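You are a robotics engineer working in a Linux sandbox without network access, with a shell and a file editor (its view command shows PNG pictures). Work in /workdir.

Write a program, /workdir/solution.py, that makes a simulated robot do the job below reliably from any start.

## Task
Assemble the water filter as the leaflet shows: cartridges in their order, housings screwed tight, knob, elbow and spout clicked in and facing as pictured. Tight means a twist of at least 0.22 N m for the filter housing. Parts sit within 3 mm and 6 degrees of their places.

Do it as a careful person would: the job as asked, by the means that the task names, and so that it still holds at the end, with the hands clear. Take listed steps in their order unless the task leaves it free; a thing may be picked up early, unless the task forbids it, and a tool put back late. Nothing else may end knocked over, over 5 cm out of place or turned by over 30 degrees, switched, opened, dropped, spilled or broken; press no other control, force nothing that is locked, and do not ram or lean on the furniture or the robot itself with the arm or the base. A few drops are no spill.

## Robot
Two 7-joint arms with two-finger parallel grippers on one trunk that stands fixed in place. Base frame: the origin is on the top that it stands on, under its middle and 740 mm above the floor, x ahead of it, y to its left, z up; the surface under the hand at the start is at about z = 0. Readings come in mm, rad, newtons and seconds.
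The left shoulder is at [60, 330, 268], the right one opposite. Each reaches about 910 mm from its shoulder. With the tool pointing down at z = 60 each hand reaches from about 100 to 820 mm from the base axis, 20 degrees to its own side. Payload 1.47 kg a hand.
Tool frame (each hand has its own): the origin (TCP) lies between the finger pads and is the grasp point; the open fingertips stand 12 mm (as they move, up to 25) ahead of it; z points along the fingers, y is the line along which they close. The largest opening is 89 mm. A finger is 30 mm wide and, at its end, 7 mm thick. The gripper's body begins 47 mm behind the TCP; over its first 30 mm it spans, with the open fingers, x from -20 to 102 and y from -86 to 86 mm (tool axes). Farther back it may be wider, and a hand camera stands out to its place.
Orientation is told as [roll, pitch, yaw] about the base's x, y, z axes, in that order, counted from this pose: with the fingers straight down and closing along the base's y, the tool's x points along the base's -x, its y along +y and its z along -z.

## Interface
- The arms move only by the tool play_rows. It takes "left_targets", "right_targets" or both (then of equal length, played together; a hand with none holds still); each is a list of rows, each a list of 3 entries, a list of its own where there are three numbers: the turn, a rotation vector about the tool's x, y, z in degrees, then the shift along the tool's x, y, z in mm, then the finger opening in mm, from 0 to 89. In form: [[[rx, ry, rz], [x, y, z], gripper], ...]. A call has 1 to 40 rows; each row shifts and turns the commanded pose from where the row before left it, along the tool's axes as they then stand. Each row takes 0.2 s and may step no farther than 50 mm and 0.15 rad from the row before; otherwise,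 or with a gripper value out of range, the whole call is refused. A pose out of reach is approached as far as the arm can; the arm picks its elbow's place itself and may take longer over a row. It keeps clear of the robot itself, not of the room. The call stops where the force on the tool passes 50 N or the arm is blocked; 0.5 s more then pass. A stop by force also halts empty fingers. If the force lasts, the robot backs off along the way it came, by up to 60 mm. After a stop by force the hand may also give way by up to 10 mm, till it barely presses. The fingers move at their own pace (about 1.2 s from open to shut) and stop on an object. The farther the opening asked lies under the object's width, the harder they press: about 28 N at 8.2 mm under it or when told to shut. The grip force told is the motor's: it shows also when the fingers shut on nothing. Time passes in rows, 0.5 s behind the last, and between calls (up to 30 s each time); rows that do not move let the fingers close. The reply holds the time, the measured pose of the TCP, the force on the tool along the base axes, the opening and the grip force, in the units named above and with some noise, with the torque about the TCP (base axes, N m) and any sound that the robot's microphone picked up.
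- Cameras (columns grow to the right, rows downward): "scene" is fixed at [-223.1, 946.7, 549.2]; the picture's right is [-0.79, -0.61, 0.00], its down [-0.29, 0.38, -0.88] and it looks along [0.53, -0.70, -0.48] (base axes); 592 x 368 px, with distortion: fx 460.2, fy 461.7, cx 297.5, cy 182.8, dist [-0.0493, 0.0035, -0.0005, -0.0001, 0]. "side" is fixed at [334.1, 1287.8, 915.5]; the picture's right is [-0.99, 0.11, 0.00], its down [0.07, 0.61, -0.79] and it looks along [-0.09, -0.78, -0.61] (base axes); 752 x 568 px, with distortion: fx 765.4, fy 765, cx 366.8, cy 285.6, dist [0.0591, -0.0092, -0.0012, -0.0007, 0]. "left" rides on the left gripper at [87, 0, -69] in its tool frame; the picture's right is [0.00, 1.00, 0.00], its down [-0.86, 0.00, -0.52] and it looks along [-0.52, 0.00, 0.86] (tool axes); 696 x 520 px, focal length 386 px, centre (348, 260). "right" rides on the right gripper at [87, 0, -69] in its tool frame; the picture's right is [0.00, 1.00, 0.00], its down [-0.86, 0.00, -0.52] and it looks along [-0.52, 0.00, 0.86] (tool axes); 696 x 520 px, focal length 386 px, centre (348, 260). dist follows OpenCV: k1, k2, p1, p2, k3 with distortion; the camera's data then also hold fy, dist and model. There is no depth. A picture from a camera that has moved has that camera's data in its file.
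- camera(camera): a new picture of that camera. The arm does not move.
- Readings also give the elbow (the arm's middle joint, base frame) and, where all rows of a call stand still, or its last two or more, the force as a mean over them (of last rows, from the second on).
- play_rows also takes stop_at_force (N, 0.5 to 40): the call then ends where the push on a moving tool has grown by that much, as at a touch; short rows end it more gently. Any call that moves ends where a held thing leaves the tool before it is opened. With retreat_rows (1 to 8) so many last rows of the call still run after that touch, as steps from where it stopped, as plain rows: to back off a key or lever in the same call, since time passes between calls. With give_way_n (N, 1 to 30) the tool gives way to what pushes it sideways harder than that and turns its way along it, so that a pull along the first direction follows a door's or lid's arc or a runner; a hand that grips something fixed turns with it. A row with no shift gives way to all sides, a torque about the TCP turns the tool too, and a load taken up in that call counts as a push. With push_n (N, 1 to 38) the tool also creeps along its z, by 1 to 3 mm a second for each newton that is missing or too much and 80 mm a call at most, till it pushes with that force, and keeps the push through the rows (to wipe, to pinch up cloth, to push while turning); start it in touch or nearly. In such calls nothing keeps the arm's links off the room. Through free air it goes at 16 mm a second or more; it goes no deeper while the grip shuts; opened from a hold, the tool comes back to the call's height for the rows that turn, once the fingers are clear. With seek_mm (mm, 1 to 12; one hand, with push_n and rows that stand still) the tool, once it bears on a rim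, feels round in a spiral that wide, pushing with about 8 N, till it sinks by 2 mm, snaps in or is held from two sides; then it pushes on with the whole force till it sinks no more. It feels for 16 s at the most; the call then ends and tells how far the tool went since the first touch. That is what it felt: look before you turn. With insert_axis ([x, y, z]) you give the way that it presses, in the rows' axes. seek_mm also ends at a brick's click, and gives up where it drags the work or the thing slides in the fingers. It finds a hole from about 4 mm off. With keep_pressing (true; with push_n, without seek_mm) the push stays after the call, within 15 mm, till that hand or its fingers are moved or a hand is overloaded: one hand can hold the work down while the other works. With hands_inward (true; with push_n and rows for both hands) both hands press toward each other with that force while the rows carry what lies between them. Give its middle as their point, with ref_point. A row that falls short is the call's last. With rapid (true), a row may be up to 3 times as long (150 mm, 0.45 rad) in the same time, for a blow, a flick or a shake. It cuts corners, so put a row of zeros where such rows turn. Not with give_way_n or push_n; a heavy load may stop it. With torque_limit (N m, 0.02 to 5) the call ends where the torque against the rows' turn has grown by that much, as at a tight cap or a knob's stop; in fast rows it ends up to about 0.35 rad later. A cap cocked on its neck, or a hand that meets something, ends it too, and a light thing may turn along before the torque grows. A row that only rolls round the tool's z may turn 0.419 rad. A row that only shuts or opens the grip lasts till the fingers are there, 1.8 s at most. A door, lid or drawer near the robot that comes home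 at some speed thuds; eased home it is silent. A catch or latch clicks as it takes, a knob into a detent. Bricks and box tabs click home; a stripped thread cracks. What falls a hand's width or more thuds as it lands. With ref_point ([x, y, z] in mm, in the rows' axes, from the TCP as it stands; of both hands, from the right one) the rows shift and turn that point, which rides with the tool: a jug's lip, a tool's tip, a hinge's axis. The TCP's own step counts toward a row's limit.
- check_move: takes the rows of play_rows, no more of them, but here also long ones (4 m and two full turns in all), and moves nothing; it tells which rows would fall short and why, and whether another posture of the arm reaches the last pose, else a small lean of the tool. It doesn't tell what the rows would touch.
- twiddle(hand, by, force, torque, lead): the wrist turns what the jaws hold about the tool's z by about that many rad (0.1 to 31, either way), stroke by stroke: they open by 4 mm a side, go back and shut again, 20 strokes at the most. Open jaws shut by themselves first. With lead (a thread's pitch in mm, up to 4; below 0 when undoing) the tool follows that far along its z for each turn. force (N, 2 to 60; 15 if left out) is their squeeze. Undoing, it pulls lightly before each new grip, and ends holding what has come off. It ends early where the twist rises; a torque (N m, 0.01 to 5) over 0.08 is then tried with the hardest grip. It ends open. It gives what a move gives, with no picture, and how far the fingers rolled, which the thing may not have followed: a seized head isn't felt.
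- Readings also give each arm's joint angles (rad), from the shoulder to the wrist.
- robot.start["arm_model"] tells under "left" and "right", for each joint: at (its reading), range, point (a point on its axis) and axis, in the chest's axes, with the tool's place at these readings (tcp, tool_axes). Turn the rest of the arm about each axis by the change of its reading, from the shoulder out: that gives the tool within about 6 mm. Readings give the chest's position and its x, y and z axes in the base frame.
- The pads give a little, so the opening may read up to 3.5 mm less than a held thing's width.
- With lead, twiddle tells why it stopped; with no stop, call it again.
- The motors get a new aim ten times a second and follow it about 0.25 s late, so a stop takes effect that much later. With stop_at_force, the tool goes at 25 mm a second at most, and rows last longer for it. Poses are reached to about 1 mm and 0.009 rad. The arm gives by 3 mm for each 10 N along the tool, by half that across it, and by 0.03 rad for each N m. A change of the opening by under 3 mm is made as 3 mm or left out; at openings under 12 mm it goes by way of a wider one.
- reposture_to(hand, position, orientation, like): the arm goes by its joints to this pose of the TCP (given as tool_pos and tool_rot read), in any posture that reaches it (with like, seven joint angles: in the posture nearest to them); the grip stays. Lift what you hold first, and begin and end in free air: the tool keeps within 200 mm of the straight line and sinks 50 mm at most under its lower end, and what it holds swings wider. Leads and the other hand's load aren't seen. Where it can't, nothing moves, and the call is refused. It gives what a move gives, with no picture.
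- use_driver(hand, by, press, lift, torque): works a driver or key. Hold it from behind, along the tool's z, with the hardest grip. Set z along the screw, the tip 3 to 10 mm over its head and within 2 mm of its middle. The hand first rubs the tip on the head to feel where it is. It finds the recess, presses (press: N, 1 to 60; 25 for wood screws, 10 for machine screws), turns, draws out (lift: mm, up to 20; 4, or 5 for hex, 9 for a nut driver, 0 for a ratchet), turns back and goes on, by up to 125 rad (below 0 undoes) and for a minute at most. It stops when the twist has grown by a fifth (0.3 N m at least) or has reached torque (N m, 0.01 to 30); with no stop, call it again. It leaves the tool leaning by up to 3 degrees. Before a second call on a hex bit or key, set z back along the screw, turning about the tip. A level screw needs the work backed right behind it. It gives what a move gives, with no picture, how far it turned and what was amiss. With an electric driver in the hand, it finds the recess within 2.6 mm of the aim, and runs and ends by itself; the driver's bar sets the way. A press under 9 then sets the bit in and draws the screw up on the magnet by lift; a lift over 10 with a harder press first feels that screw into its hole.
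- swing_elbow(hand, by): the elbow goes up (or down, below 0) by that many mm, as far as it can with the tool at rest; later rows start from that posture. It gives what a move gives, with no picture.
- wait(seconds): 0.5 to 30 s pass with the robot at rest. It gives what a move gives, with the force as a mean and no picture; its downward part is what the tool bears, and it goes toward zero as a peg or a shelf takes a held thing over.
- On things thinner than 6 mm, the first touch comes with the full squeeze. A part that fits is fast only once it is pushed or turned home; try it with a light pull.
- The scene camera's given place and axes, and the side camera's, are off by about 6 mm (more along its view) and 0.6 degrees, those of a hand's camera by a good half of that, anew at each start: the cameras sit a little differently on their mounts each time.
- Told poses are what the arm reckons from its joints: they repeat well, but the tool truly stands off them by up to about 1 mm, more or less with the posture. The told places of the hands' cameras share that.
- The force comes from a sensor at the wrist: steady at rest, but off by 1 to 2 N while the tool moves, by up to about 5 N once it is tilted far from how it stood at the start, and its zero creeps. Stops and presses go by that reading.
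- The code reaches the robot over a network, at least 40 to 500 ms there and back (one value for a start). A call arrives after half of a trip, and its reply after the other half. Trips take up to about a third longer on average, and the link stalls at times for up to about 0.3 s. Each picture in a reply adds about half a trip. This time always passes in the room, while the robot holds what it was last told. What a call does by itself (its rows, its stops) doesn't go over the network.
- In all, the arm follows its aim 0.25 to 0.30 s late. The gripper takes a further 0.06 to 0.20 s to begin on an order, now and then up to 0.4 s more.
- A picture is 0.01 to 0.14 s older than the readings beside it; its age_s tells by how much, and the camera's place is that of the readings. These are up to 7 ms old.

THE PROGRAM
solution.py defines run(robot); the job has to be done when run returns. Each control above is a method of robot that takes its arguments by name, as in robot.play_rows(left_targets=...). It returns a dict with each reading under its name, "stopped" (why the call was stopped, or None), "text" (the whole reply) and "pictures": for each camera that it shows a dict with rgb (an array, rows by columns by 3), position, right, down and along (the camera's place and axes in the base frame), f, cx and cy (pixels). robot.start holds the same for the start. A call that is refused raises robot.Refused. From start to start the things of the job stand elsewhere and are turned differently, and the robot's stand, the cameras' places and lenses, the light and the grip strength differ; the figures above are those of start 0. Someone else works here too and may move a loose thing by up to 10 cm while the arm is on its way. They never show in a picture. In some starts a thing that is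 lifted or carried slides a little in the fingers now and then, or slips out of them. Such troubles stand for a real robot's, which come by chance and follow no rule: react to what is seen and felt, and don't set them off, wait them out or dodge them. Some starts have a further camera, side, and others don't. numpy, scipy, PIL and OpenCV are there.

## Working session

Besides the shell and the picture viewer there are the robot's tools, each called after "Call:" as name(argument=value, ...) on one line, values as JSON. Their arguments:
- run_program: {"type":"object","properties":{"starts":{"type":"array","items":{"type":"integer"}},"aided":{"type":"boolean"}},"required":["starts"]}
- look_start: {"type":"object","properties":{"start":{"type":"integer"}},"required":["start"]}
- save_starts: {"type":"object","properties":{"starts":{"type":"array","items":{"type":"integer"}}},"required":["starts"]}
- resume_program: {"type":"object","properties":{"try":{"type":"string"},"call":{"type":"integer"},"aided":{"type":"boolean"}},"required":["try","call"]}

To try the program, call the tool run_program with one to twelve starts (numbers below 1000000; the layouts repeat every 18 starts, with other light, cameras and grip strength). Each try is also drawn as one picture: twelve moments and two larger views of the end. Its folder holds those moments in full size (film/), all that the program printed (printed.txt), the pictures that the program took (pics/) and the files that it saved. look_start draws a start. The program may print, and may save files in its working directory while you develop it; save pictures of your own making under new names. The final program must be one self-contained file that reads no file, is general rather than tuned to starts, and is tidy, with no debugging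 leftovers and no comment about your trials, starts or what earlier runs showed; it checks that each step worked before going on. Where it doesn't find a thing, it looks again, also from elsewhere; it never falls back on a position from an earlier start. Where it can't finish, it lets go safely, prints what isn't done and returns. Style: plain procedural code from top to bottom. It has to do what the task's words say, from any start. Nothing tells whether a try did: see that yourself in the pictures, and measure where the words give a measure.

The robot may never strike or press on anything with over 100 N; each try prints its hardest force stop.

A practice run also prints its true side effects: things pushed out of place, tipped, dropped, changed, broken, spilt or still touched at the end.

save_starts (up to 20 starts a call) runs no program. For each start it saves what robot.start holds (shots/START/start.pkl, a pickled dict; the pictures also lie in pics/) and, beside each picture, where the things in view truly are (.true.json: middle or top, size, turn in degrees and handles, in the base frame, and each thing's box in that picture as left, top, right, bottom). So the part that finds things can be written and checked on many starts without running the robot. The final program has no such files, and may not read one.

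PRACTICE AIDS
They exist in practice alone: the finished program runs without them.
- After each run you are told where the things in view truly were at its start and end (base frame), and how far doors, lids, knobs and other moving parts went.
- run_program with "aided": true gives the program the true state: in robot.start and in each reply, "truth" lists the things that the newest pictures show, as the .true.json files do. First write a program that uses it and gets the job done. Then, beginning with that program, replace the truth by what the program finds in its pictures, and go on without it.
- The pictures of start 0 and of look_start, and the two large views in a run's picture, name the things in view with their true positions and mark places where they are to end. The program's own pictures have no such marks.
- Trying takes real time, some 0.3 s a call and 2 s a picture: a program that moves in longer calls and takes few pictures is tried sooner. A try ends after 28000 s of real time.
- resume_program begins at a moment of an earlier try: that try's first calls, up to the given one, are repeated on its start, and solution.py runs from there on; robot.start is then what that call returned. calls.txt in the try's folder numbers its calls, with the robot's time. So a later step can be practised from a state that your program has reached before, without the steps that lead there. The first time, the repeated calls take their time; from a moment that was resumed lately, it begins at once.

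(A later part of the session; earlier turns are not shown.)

View /workdir/view/a.png

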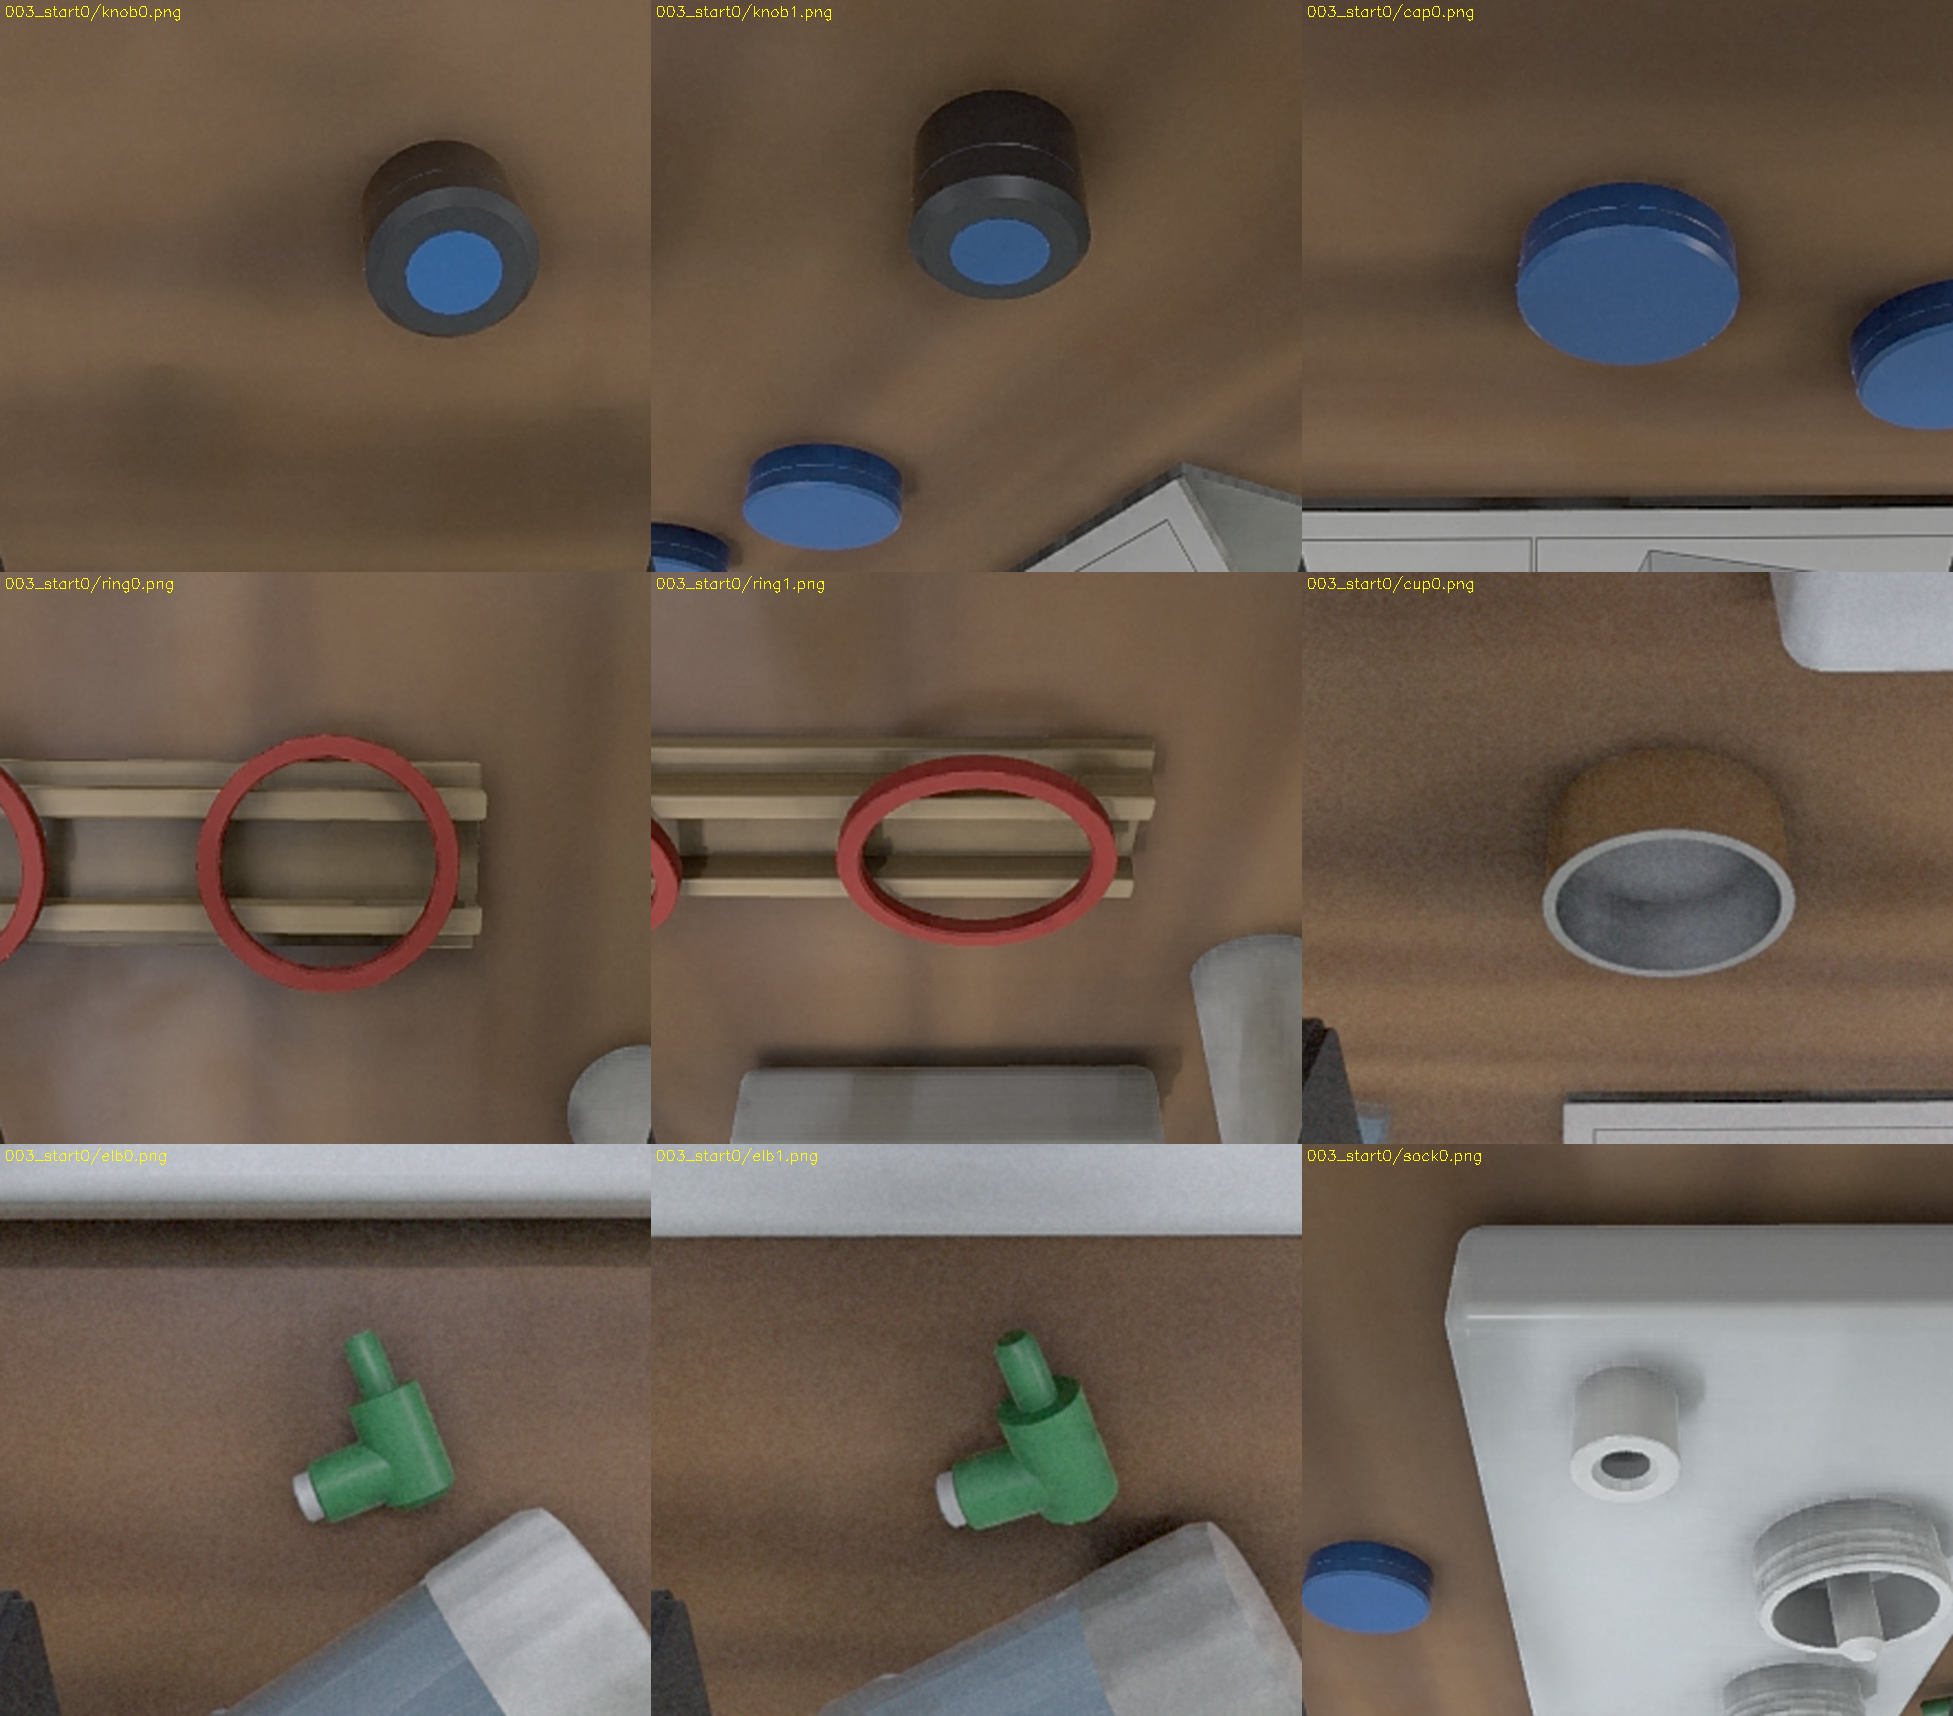

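View /workdir/view/b.png

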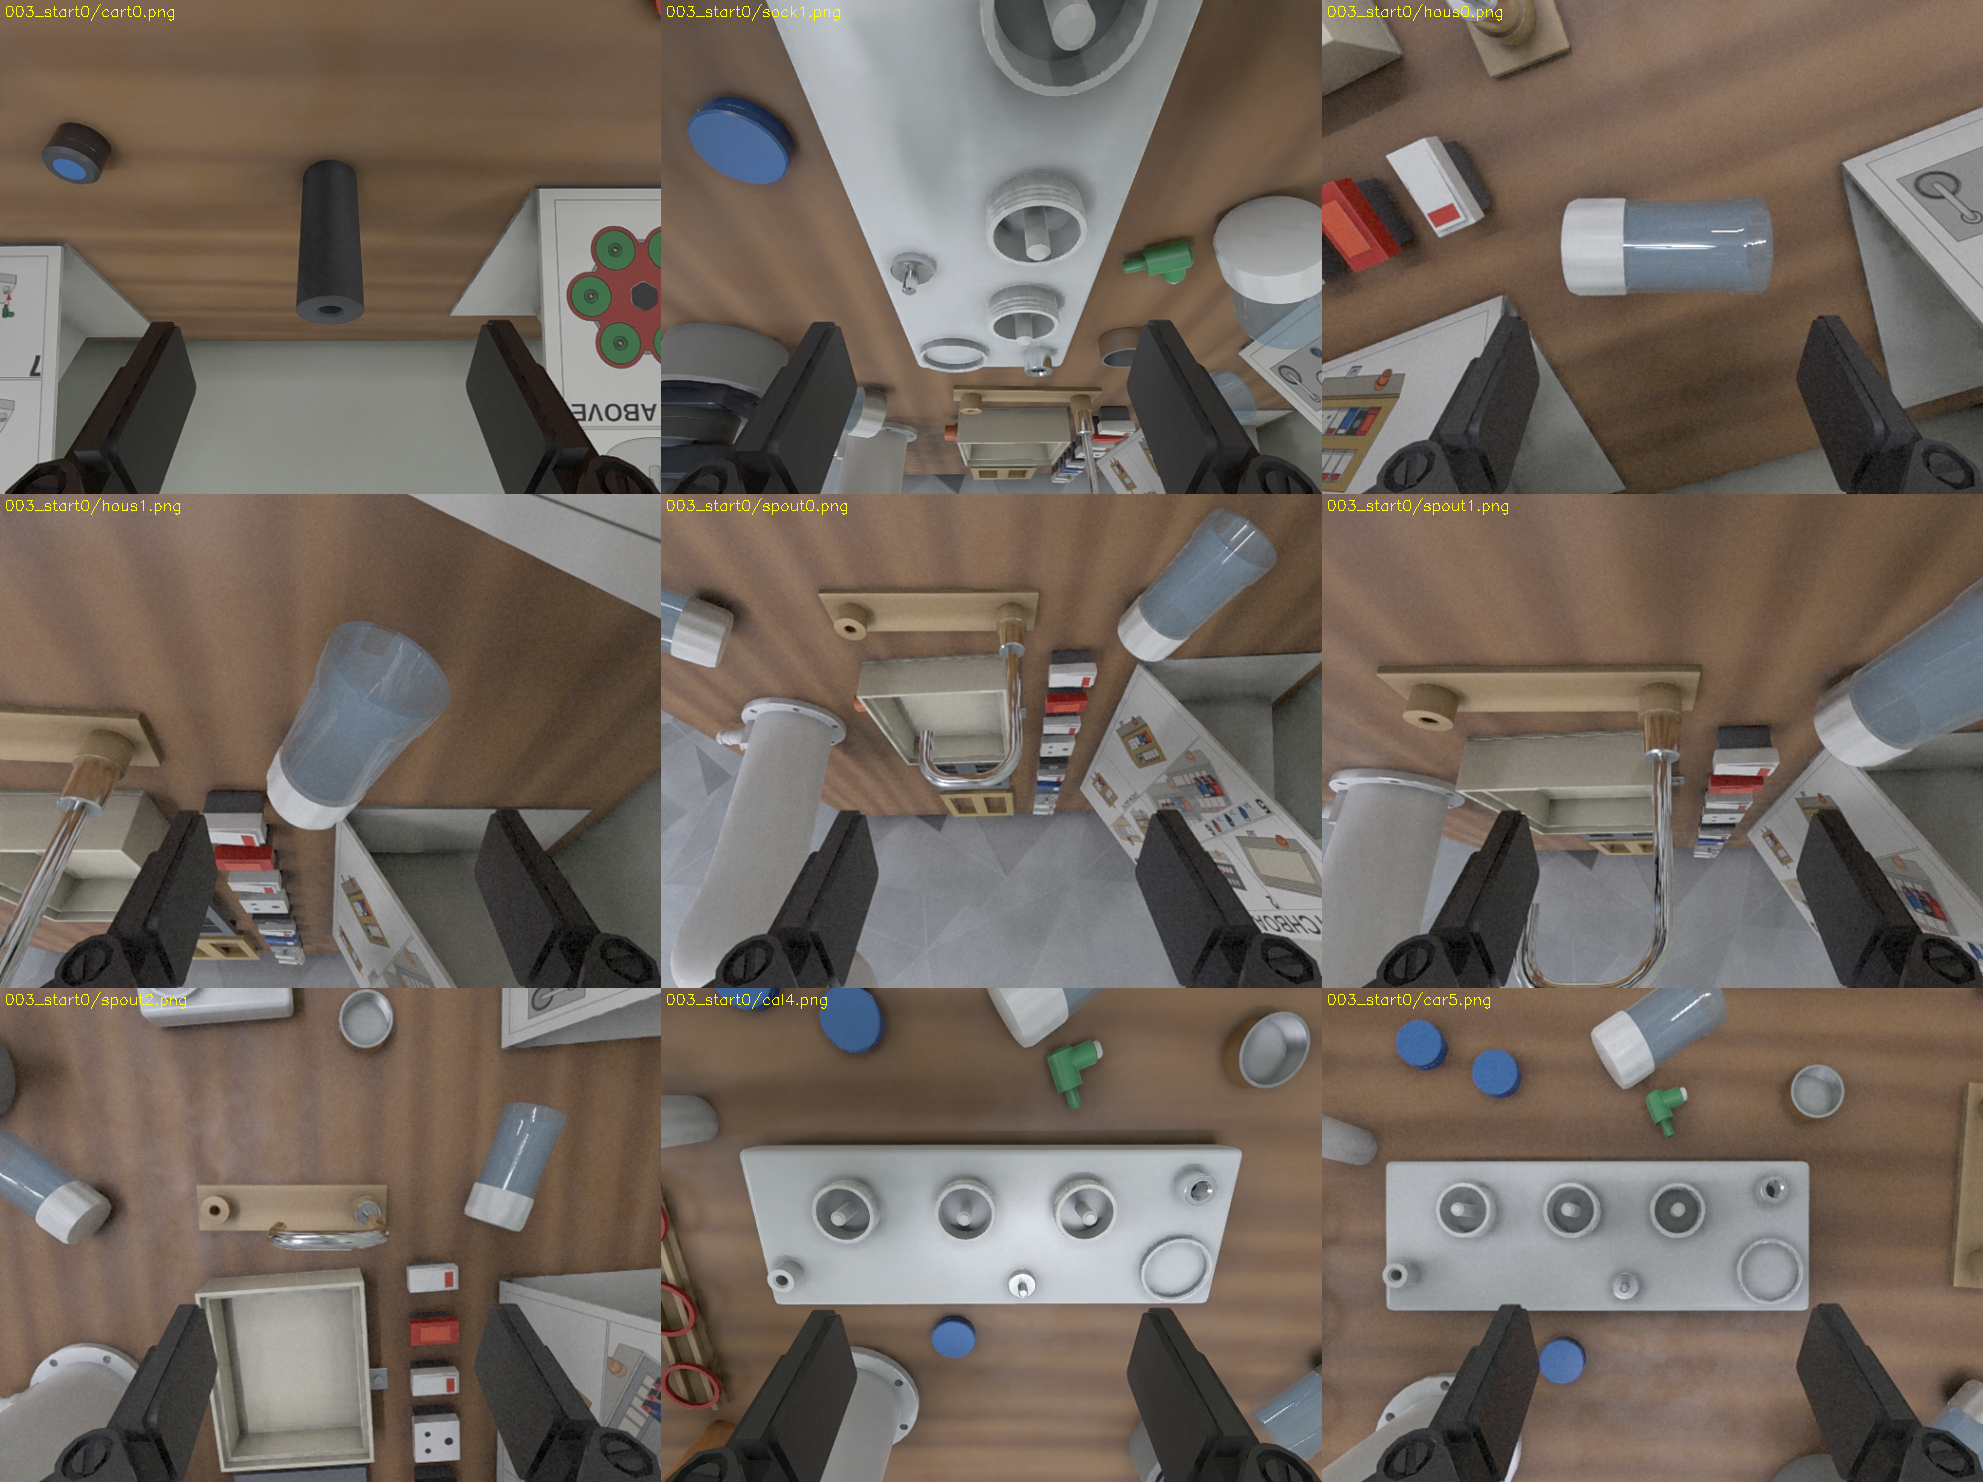

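```bash
cd /workdir; cat > tools/common.py <<'E'
import numpy as np, cv2, json, glob, os
from scipy.spatial.transform import Rotation as Rot
from scipy.optimize import least_squares
from scipy import ndimage
np.set_printoptions(precision=2, suppress=True, linewidth=170)
R0=np.diag([-1.,1,-1])
def load(f):
    f=f[:-4] if f.endswith('.png') else f
    j=json.load(open(f+'.json'))
    d={k:np.array(v) if isinstance(v,list) else v for k,v in j.items()}
    d['rgb']=cv2.imread(f+'.png')[:,:,::-1].copy(); d['name']=f
    A=np.c_[d['right'],d['down'],d['along']]; U,_,Vt=np.linalg.svd(A); d['A']=U@Vt
    return d
def campose(d,cal):
    return d['position']+d['A']@cal[:3], d['A']@Rot.from_rotvec(np.radians(cal[3:6])).as_matrix()
def proj(d,cal,P):
    c,A=campose(d,cal); q=(np.asarray(P)-c)@A
    return np.stack([d['f']*q[...,0]/q[...,2]+d['cx']-.5,d['f']*q[...,1]/q[...,2]+d['cy']-.5],-1)
def back(d,cal,uv,z):
    c,A=campose(d,cal); uv=np.asarray(uv,float)
    r=np.stack([(uv[...,0]+.5-d['cx'])/d['f'],(uv[...,1]+.5-d['cy'])/d['f'],np.ones(uv.shape[:-1])],-1)@A.T
    return c+r*((z-c[2])/r[...,2])[...,None]
def gam(i,g=0.65): return (255*(i/255.)**g).astype(np.uint8)
E
cat > tools/t1.py <<'E'
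import sys; sys.path.insert(0,'tools')
from common import *
for f in sorted(glob.glob('runs/003_start0/*.pose')):
    d=load(f[:-5]); j=json.load(open(f)); k=list(j)
    p=np.array(j[k[0]]); R=Rot.from_euler('xyz',j[k[1]]).as_matrix()@R0
    print(f[-12:],R.T@(d['position']-p),np.round(R.T@d['along'],4).tolist(),np.round(R.T@d['right'],4).tolist(),j[k[2]], d['age_s'])
d=load('runs/002_start0/base0'); z=np.zeros(6)
for n,uv,zz in [('n1',(702,412),45),('n2',(526,412),45),('n3',(352,412),45),('drip',(206,312),36),('inlet',(812,305),46),('spout',(194,447),46),('knob',(441,287),35),('c1',(146,249),30),('c2',(832,490),30)]:
    print(n,back(d,z,np.array(uv)/1.4,zz)-[245,195,0])
E
python3 tools/t1.py
```

```text
t0/cal0.pose [ 86.46  -0.06 -69.87] [-0.5168, -0.0025, 0.8561] [-0.0021, 1.0, 0.0017] [-0.248, -1.278, 0.461, 2.812, 0.438, 1.573, 3.039] 0.039
t0/cal1.pose [ 86.85   0.17 -69.39] [-0.5189, -0.0005, 0.855] [-0.0017, 1.0, -0.0006] [-0.105, -0.969, 0.609, 2.717, 0.407, 1.471, 2.513] 0.045
t0/cal2.pose [ 86.46   0.32 -69.67] [-0.5167, 0.0007, 0.8561] [-0.0015, 1.0, -0.0017] [0.084, -1.079, 0.244, 2.845, 0.222, 1.367, 1.724] 0.051
t0/cal3.pose [ 86.9   -0.19 -69.46] [-0.5161, 0.0001, 0.8565] [-0.0004, 1.0, -0.0004] [0.33, -0.948, 0.337, 2.834, 0.108, 1.189, 1.288] 0.021
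t0/cal4.pose [ 87.1    0.09 -69.42] [-0.5157, -0.0002, 0.8567] [-0.0007, 1.0, -0.0001] [0.557, -0.983, 0.106, 2.896, -0.016, 1.082, 0.632] 0.037
t0/cal5.pose [ 86.75   0.24 -69.06] [-0.5162, -0.0004, 0.8565] [-0.0016, 1.0, -0.0005] [0.826, -1.59, 0.457, 3.082, 0.045, 1.292, 0.89] 0.04
t0/cal6.pose [ 86.8    0.3  -69.73] [-0.5166, 0.0005, 0.8563] [-0.0016, 1.0, -0.0015] [-0.237, -0.841, 1.018, 2.396, 0.213, 1.569, 2.028] 0.052
t0/cal7.pose [ 86.54  -0.19 -69.61] [-0.5183, -0.001, 0.8552] [-0.002, 1.0, -0.0001] [-1.052, -0.817, 1.182, 2.327, 0.627, 1.826, 2.866] 0.03
t0/cal8.pose [ 86.19  -0.41 -69.78] [-0.5164, -0.0003, 0.8564] [-0.0024, 1.0, -0.001] [-0.517, -1.365, 0.846, 2.745, 0.796, 1.752, 2.916] 0.032
t0/cap0.pose [ 86.72  -0.33 -69.43] [-0.5172, -0.0015, 0.8559] [-0.0015, 1.0, 0.0009] [-0.377, -0.33, 0.824, 2.986, 0.946, 0.112, 2.674] 0.041
t0/car0.pose [ 86.6   -0.43 -69.  ] [-0.5179, -0.001, 0.8554] [-0.0024, 1.0, -0.0002] [0.855, 0.131, 0.454, 2.002, -0.068, 1.023, -1.801] 0.027
t0/car1.pose [ 86.47   0.01 -69.25] [-0.518, -0.0007, 0.8553] [-0.0016, 1.0, -0.0001] [0.806, 0.148, 0.387, 1.981, 0.124, 0.955, -1.23] 0.033
t0/car2.pose [ 86.2    0.25 -69.  ] [-0.5178, -0.0009, 0.8556] [-0.0015, 1.0, 0.0002] [0.979, 0.344, 0.3, 1.669, -0.105, 1.148, -0.267] 0.049
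t0/car3.pose [ 86.69   0.29 -69.09] [-0.516, -0.0001, 0.8566] [-0.001, 1.0, -0.0005] [1.0, 0.113, 0.215, 2.039, -0.134, 0.834, 0.51] 0.022
t0/car4.pose [ 86.68   0.09 -69.27] [-0.5169, 0.0002, 0.8561] [-0.0015, 1.0, -0.0011] [1.058, 0.147, 0.175, 1.969, -0.229, 0.986, 1.354] 0.042
t0/car5.pose [ 86.66   0.4  -69.14] [-0.516, 0.001, 0.8566] [-0.0018, 1.0, -0.0024] [1.225, 0.07, 0.262, 2.068, -0.648, 1.054, 1.824] 0.038
t0/car6.pose [ 86.44  -0.1  -69.3 ] [-0.517, 0.0013, 0.856] [-0.001, 1.0, -0.0021] [1.714, -0.319, -0.588, 2.499, 0.138, 0.421, -0.572] 0.03
t0/car7.pose [ 86.34  -0.33 -69.34] [-0.5185, 0.0005, 0.8551] [-0.0025, 1.0, -0.0021] [1.588, 0.63, -0.894, 1.51, 0.812, 1.695, -2.548] 0.052
t0/car8.pose [ 86.74   0.   -69.21] [-0.5186, -0.0022, 0.8549] [-0.0027, 1.0, 0.001] [2.735, 0.452, -1.391, 2.119, 0.251, 0.899, -1.922] 0.031
0/cart0.pose [ 86.42  -0.05 -69.41] [-0.5178, 0.0003, 0.8556] [-0.001, 1.0, -0.001] [0.377, -0.525, -1.293, 2.667, -0.414, 0.386, 2.564] 0.035
t0/cup0.pose [ 86.44  -0.37 -69.33] [-0.5177, -0.0015, 0.8556] [-0.0025, 1.0, 0.0003] [2.286, 0.527, -1.257, 2.471, 0.522, 0.379, -2.496] 0.036
t0/elb0.pose [ 86.56  -0.41 -69.05] [-0.5173, -0.0006, 0.8558] [-0.0017, 1.0, -0.0003] [1.379, 0.878, -0.824, 1.393, 0.853, 1.552, -2.712] 0.03
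t0/elb1.pose [ 86.6   -0.09 -69.2 ] [-0.5175, -0.0013, 0.8557] [-0.0022, 1.0, 0.0002] [1.862, 0.756, -1.018, 1.847, 0.771, 0.995, -2.635] 0.044
0/hous0.pose [ 86.31   0.1  -69.28] [-0.5182, -0.0016, 0.8552] [-0.0023, 1.0, 0.0005] [2.56, -0.489, -2.066, 2.016, -0.351, 1.03, -2.084] 0.033
0/hous1.pose [ 85.87   0.25 -69.13] [-0.5167, -0.0009, 0.8562] [-0.0012, 1.0, 0.0003] [2.885, -0.649, -2.1, 1.883, -0.829, 1.319, -0.431] 0.03
0/knob0.pose [ 86.69  -0.11 -69.36] [-0.519, -0.0017, 0.8547] [-0.0025, 1.0, 0.0004] [-2.025, -0.161, 1.737, 2.578, 0.297, 0.552, 2.601] 0.044
0/knob1.pose [ 86.57  -0.08 -69.72] [-0.5167, 0.0001, 0.8562] [-0.0021, 0.9999, -0.0014] [-1.047, -0.033, 0.564, 2.628, 0.656, 0.628, 1.058] 0.042
0/ring0.pose [ 86.53  -0.05 -69.38] [-0.518, 0.0014, 0.8554] [-0.0016, 1.0, -0.0025] [0.386, -1.011, -0.826, 3.086, -1.155, 1.192, 2.065] 0.02
0/ring1.pose [ 86.16   0.13 -69.58] [-0.5164, -0.0017, 0.8563] [-0.0024, 1.0, 0.0005] [0.44, -1.115, -1.407, 2.705, -0.853, 1.255, 1.431] 0.046
0/sock0.pose [ 86.56   0.23 -69.34] [-0.5175, -0.0015, 0.8557] [-0.002, 1.0, 0.0006] [-0.229, -1.035, -0.487, 3.143, -0.117, 1.14, 1.171] 0.051
0/sock1.pose [ 86.53  -0.26 -69.61] [-0.5166, -0.0001, 0.8563] [-0.0018, 1.0, -0.001] [0.131, -0.976, 0.129, 3.145, 0.56, 0.965, 1.454] 0.033
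/spout0.pose [ 86.86   0.16 -68.79] [-0.5177, -0.001, 0.8555] [-0.0028, 1.0, -0.0006] [3.061, -0.89, -1.588, 1.653, -0.866, 2.091, 0.052] 0.041
/spout1.pose [ 86.29   0.02 -69.31] [-0.5159, 0.0004, 0.8566] [-0.001, 1.0, -0.001] [2.906, -1.011, -1.681, 1.937, -1.009, 1.894, 0.103] 0.035
/spout2.pose [ 86.29   0.09 -69.19] [-0.5161, 0.0002, 0.8565] [-0.002, 1.0, -0.0014] [1.89, -1.655, -0.892, 2.545, -0.986, 1.655, -0.103] 0.034
n1 [ 22.68 100.57  45.  ]
n2 [22.84 17.59 45.  ]
n3 [ 23.   -64.58  45.  ]
drip [ -24.95 -138.36   36.  ]
inlet [-27.73 151.59  46.  ]
spout [  39.54 -138.78   46.  ]
knob [-37.46 -23.49  35.  ]
c1 [ -56.96 -171.57   30.  ]
c2 [ 62.88 171.44  30.  ]
```

```bash
cd /workdir; cat > tools/fitbase.py <<'E'
import sys; sys.path.insert(0,'tools')
from common import *
L=[load(f) for f in sorted(glob.glob('runs/003_start0/cal?.png'))+['runs/003_start0/sock0','runs/003_start0/sock1']]
Rr=[load(f) for f in sorted(glob.glob('runs/003_start0/car?.png'))]
pics=[(d,0) for d in L]+[(d,1) for d in Rr]
for d,_ in pics:
    g=np.log(d['rgb'].astype(np.float32).mean(2)+8); d['g']=cv2.GaussianBlur(g,(0,0),0.7)
    d['dark']=cv2.dilate((cv2.GaussianBlur(d['rgb'].max(2),(0,0),2)<42).astype(np.uint8),np.ones((9,9)))
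names=['n1','n2','n3','drip','inlet','spout','knob']
G=np.array([[22.5,100.5,45,21.5,18.5],[22.5,18,45,21.5,18.5],[22.5,-64.5,45,21.5,18.5],[-25,-138.5,36,26.5,23.5],[-28,151.5,46,9.5,4.2],[39.5,-138.5,46,10.5,6.5],[-37.5,-23.5,35,11,0]],float)
th=np.linspace(0,2*np.pi,48,endpoint=False); U=np.c_[np.cos(th),np.sin(th),0*th]
def unpack(x): return x[:12].reshape(2,6), x[12:].reshape(-1,5)
def curves(g):
    P=[];N=[];pol=[];idx=[]
    for i,(a,b,z,ro,ri) in enumerate(g):
        c=np.array([245+a,195+b,z])
        for r,s in ((ro,-1),(ri,1)):
            if i==6 and s==1: continue
            P.append(c+r*U); N.append(U); pol.append(np.full(len(U),s)); idx.append(np.full(len(U),i*2+(s>0)))
    return np.vstack(P),np.vstack(N),np.concatenate(pol),np.concatenate(idx)
def measure(d,cal,P,N,pol,w):
    uv=proj(d,cal,P); T=np.c_[-N[:,1],N[:,0],0*N[:,0]]
    t=proj(d,cal,P+.1*T)-uv; n=np.c_[t[:,1],-t[:,0]]; n/=np.linalg.norm(n,axis=1)[:,None]
    n*=np.sign(((proj(d,cal,P+.1*N)-uv)*n).sum(1))[:,None]
    s=np.arange(-w-1,w+1.01,.25); Q=uv[:,None]+s[None,:,None]*n[:,None]
    v=ndimage.map_coordinates(d['g'],[Q[...,1],Q[...,0]],order=3,mode='nearest')
    gr=np.gradient(v,axis=1)*4*pol[:,None]
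    sc=gr*np.exp(-.5*(s/w)**2); k=np.argmax(sc[:,1:-1],1)+1
    i=np.arange(len(k))
    for _ in range(4):
        k=np.clip(k+np.where(gr[i,k+1]>gr[i,k],1,np.where(gr[i,k-1]>gr[i,k],-1,0)),1,len(s)-2)
    a,b,c=gr[i,k-1],gr[i,k],gr[i,k+1]
    off=s[k]+.25*np.clip(.5*(a-c)/np.minimum(a-2*b+c,-1e-9),-1,1)
    ui=np.clip(uv.round().astype(int),0,[695,519])
    ok=(b>0.012)&(abs(off)<w)&(uv>4).all(1)&(uv<[691,515]).all(1)&(d['dark'][ui[:,1],ui[:,0]]==0)
    return ok,uv+off[:,None]*n,n,np.clip(b/0.05,0,1)
x=np.r_[np.zeros(12),G.ravel()]
def pershift(d,cal,g):
    P,N,pol,idx=curves(g); uv=proj(d,cal,P); T=np.c_[-N[:,1],N[:,0],0*N[:,0]]
    n=proj(d,cal,P+.1*N)-uv; n/=np.linalg.norm(n,axis=1)[:,None]
    gy,gx=np.gradient(d['g']); best=None
    for du in range(-12,13):
        for dv in range(-12,13):
            q=np.clip((uv+[du,dv]).round().astype(int),0,[695,519])
            s=np.clip((gx[q[:,1],q[:,0]]*n[:,0]+gy[q[:,1],q[:,0]]*n[:,1])*pol,-.05,.05).sum()
            if best is None or s>best[0]: best=(s,du,dv)
    return best[1:]
for it,w in enumerate([3,3,2.5,2,2,1.5,1.5]):
    cal,g=unpack(x); P,N,pol,idx=curves(g); M=[]
    for d,h in pics:
        c=cal[h].copy()
        if it==0:
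            du,dv=pershift(d,c,g); c[3]+=np.degrees(dv/386); c[4]-=np.degrees(du/386)
        M.append(measure(d,c,P,N,pol,w))
    def res(x):
        cal,g=unpack(x); P=curves(g)[0]
        return np.concatenate([(((proj(d,cal[h],P)-m[1])*m[2]).sum(1)*m[3])[m[0]] for (d,h),m in zip(pics,M)]+[(x[12:]-G.ravel())*0.01])
    r=least_squares(res,x,loss='cauchy',f_scale=0.5,max_nfev=15); x=r.x
    print(it,np.median(abs(r.fun)))
cal,g=unpack(x); print(cal)
for n,a in zip(names,g): print(n,a)
P,N,pol,idx=curves(g)
for (d,h),m in zip(pics,M):
    e=((proj(d,cal[h],P)-m[1])*m[2]).sum(1); ok=m[0]&(abs(e)<1.5)
    sh=np.linalg.lstsq(m[2][ok],e[ok],rcond=None)[0]
    print(d['name'][-8:],ok.sum(),sh,np.std(e[ok]-m[2][ok]@sh).round(2))
np.save('view/cal0.npy',cal)
ims=[]
for (d,h) in [pics[i] for i in (0,9,10,13)]:
    im=cv2.resize(gam(d['rgb'])[:,:,::-1],None,fx=1.4,fy=1.4,interpolation=cv2.INTER_CUBIC)
    for q in (proj(d,cal[h],P)+.5)*1.4-.5: cv2.circle(im,tuple((q*16).astype(int).tolist()),8,(0,0,255),-1,cv2.LINE_AA,4)
    ims.append(im)
cv2.imwrite('view/a.png',np.vstack([np.hstack(ims[:2]),np.hstack(ims[2:])]))
E
time python3 tools/fitbase.py
```

```text
0 0.3636541567439557
1 0.274237210812381
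2 0.2633925984111251
3 0.2535232077205864
4 0.2527436365392702
5 0.23855258084536363
6 0.2384797852137675
[[ 0.52 -1.49 -0.71  0.11  0.01  0.3 ]
 [-4.77 -1.14 -7.28  0.08 -0.02  0.24]]
n1 [20.55 99.64 48.11 20.68 17.81]
n2 [20.33 17.75 48.12 20.69 17.79]
n3 [ 20.11 -64.15  48.18  20.67  17.78]
drip [ -28.09 -137.97   37.24   26.04   22.88]
inlet [-29.3  151.76  47.93   9.41   3.77]
spout [  35.96 -138.16   48.42    9.66    6.75]
knob [-39.48 -23.02  38.21  10.04   0.  ]
rt0/cal0 539 [0.03 0.12] 0.42
rt0/cal1 493 [-0.06 -0.13] 0.48
rt0/cal2 449 [-0.07 -0.19] 0.43
rt0/cal3 446 [0.22 0.16] 0.35
rt0/cal4 533 [0.01 0.2 ] 0.38
rt0/cal5 483 [0.04 0.02] 0.43
rt0/cal6 568 [-0.31  0.1 ] 0.43
rt0/cal7 494 [-0.31 -0.16] 0.41
rt0/cal8 528 [ 0.32 -0.07] 0.44
t0/sock0 432 [ 0.44 -0.17] 0.56
t0/sock1 379 [ 0.03 -0.13] 0.51
rt0/car0 488 [0.07 0.27] 0.41
rt0/car1 450 [-0.08  0.09] 0.44
rt0/car2 385 [ 0.19 -0.15] 0.45
rt0/car3 536 [0.18 0.17] 0.39
rt0/car4 544 [-0.02 -0.06] 0.45
rt0/car5 512 [-0.2  -0.29] 0.46
rt0/car6 524 [-0.11  0.04] 0.39
rt0/car7 526 [-0.11 -0.01] 0.42
rt0/car8 462 [ 0.15 -0.14] 0.45
real	0m6.467s
user	0m11.294s
sys	0m0.156s
```

View /workdir/view/a.png

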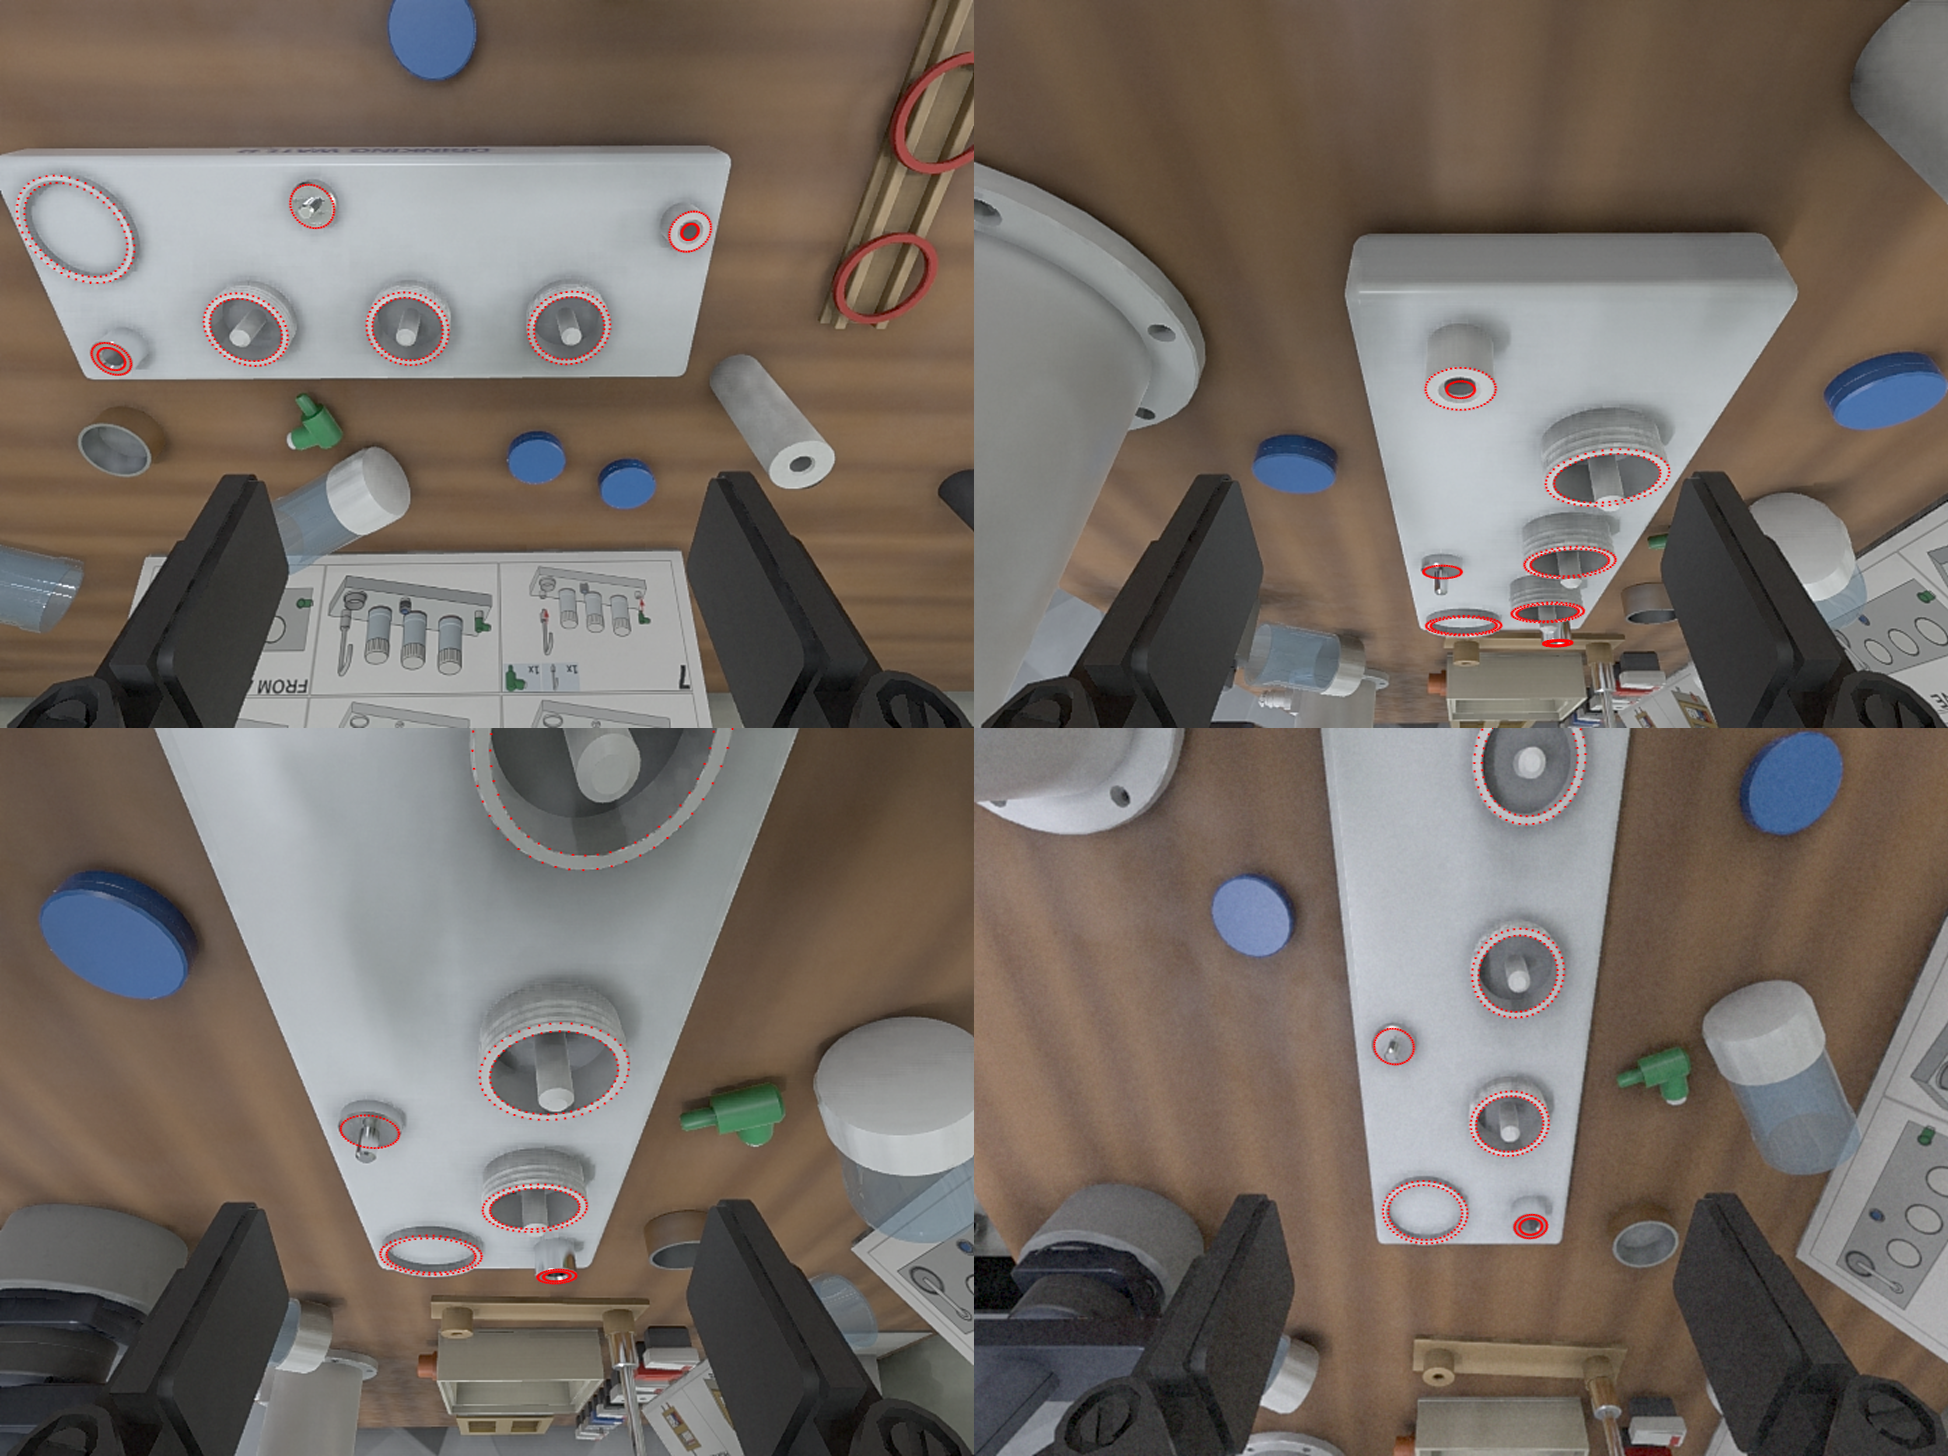

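```bash
cd /workdir; cat > tools/rect.py <<'E'
import sys; sys.path.insert(0,'tools')
from common import *
def rect(d,cal,o,u,v,ur,vr,ppm,grid=5,lab=10):
    o,u,v=map(lambda a:np.array(a,float),(o,u,v))
    us=np.arange(ur[0],ur[1],1/ppm); vs=np.arange(vr[1],vr[0],-1/ppm)
    P=o+us[None,:,None]*u+vs[:,None,None]*v
    q=proj(d,cal,P).astype(np.float32)
    im=cv2.remap(gam(d['rgb'])[:,:,::-1].copy(),q[...,0],q[...,1],cv2.INTER_CUBIC)
    ov=im.copy()
    for a in range(int(np.ceil(ur[0]/grid))*grid,int(ur[1])+1,grid):
        x=int(round((a-ur[0])*ppm)); cv2.line(ov,(x,0),(x,im.shape[0]),(0,255,255) if a%lab==0 else (255,255,255),1)
    for a in range(int(np.ceil(vr[0]/grid))*grid,int(vr[1])+1,grid):
        y=int(round((vr[1]-a)*ppm)); cv2.line(ov,(0,y),(im.shape[1],y),(0,255,255) if a%lab==0 else (255,255,255),1)
    im=cv2.addWeighted(im,.75,ov,.25,0)
    for a in range(int(np.ceil(ur[0]/lab))*lab,int(ur[1])+1,lab): cv2.putText(im,str(a),(int((a-ur[0])*ppm)-8,12),0,0.4,(0,255,255),1)
    for a in range(int(np.ceil(vr[0]/lab))*lab,int(vr[1])+1,lab): cv2.putText(im,str(a),(0,int((vr[1]-a)*ppm)+4),0,0.4,(0,255,255),1)
    return im
def tile(ims,cols,out):
    h=max(i.shape[0] for i in ims); w=max(i.shape[1] for i in ims); rows=-(-len(ims)//cols)
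    S=np.zeros((rows*h,cols*w,3),np.uint8)
    for k,i in enumerate(ims): r,c=divmod(k,cols); S[r*h:r*h+i.shape[0],c*w:c*w+i.shape[1]]=i
    cv2.imwrite(out,S)
def tri(obs):
    A=np.zeros((3,3));b=np.zeros(3)
    for d,cal,uv in obs:
        c,_=campose(d,cal); r=back(d,cal,np.array(uv,float),0)-c; r/=np.linalg.norm(r); M=np.eye(3)-np.outer(r,r); A+=M;b+=M@c
    return np.linalg.solve(A,b)
E
cat > tools/t2.py <<'E'
import sys; sys.path.insert(0,'tools')
from rect import *
cl,cr=np.load('view/cal0.npy'); D='runs/003_start0/'
def cen(d,sel):
    m=sel(d['rgb'].astype(float)); n,l,st,c=cv2.connectedComponentsWithStats(m.astype(np.uint8)); k=1+np.argmin(np.linalg.norm(c[1:]-[370,250],axis=1)+1e3*(st[1:,4]<200)); return c[k]
k0,k1=load(D+'knob0'),load(D+'knob1'); blue=lambda i:(i[...,2]>i[...,0]*2)&(i[...,2]>60)
K=tri([(k0,cl,cen(k0,blue)),(k1,cl,cen(k1,blue))]); print('knob',K)
X,Y,Z=np.eye(3); ims=[]
ims.append(rect(k0,cl,K,X,Y,(-30,30),(-30,30),10))
ims.append(rect(load(D+'sock0'),cl,[215.7,346.8,0],X,Z,(-30,30),(10,70),10))
ims.append(rect(load(D+'sock0'),cl,[265.5,294.7,0],X,Z,(-30,30),(10,70),10))
ims.append(rect(load(D+'sock1'),cl,[205.5,172,0],X,Z,(-30,30),(10,70),10))
a=np.radians(112); u=np.array([np.cos(a),np.sin(a),0]); v=np.array([-u[1],u[0],0])
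ims.append(rect(load(D+'elb0'),cr,[353,134,8.3],u,v,(-30,30),(-30,30),10))
ims.append(rect(load(D+'ring0'),cl,[253,473,15.5],X,Y,(-30,30),(-30,30),10))
tile(ims,3,'view/a.png')
ims=[]
a=np.radians(-4); u=np.array([np.cos(a),np.sin(a),0]); v=np.array([-u[1],u[0],0])
ims.append(rect(load(D+'spout0'),cr,[327,-146,0],u,Z,(-130,70),(-10,180),4.7,10,20))
ims.append(rect(load(D+'spout1'),cr,[327,-146,0],u,Z,(-130,70),(-10,180),4.7,10,20))
ims.append(rect(load(D+'spout2'),cr,[327,-146,6],u,v,(-130,70),(-50,50),4.7,10,20))
a=np.radians(-112); u=np.array([np.cos(a),np.sin(a),0]); v=np.array([-u[1],u[0],0])
ims.append(rect(load(D+'hous0'),cr,[488,-121,25.5],u,v,(-65,65),(-40,40),7,5,10))
tile(ims,2,'view/b.png')
E
python3 tools/t2.py
```

```text
knob [392.48 469.97  20.15]
```

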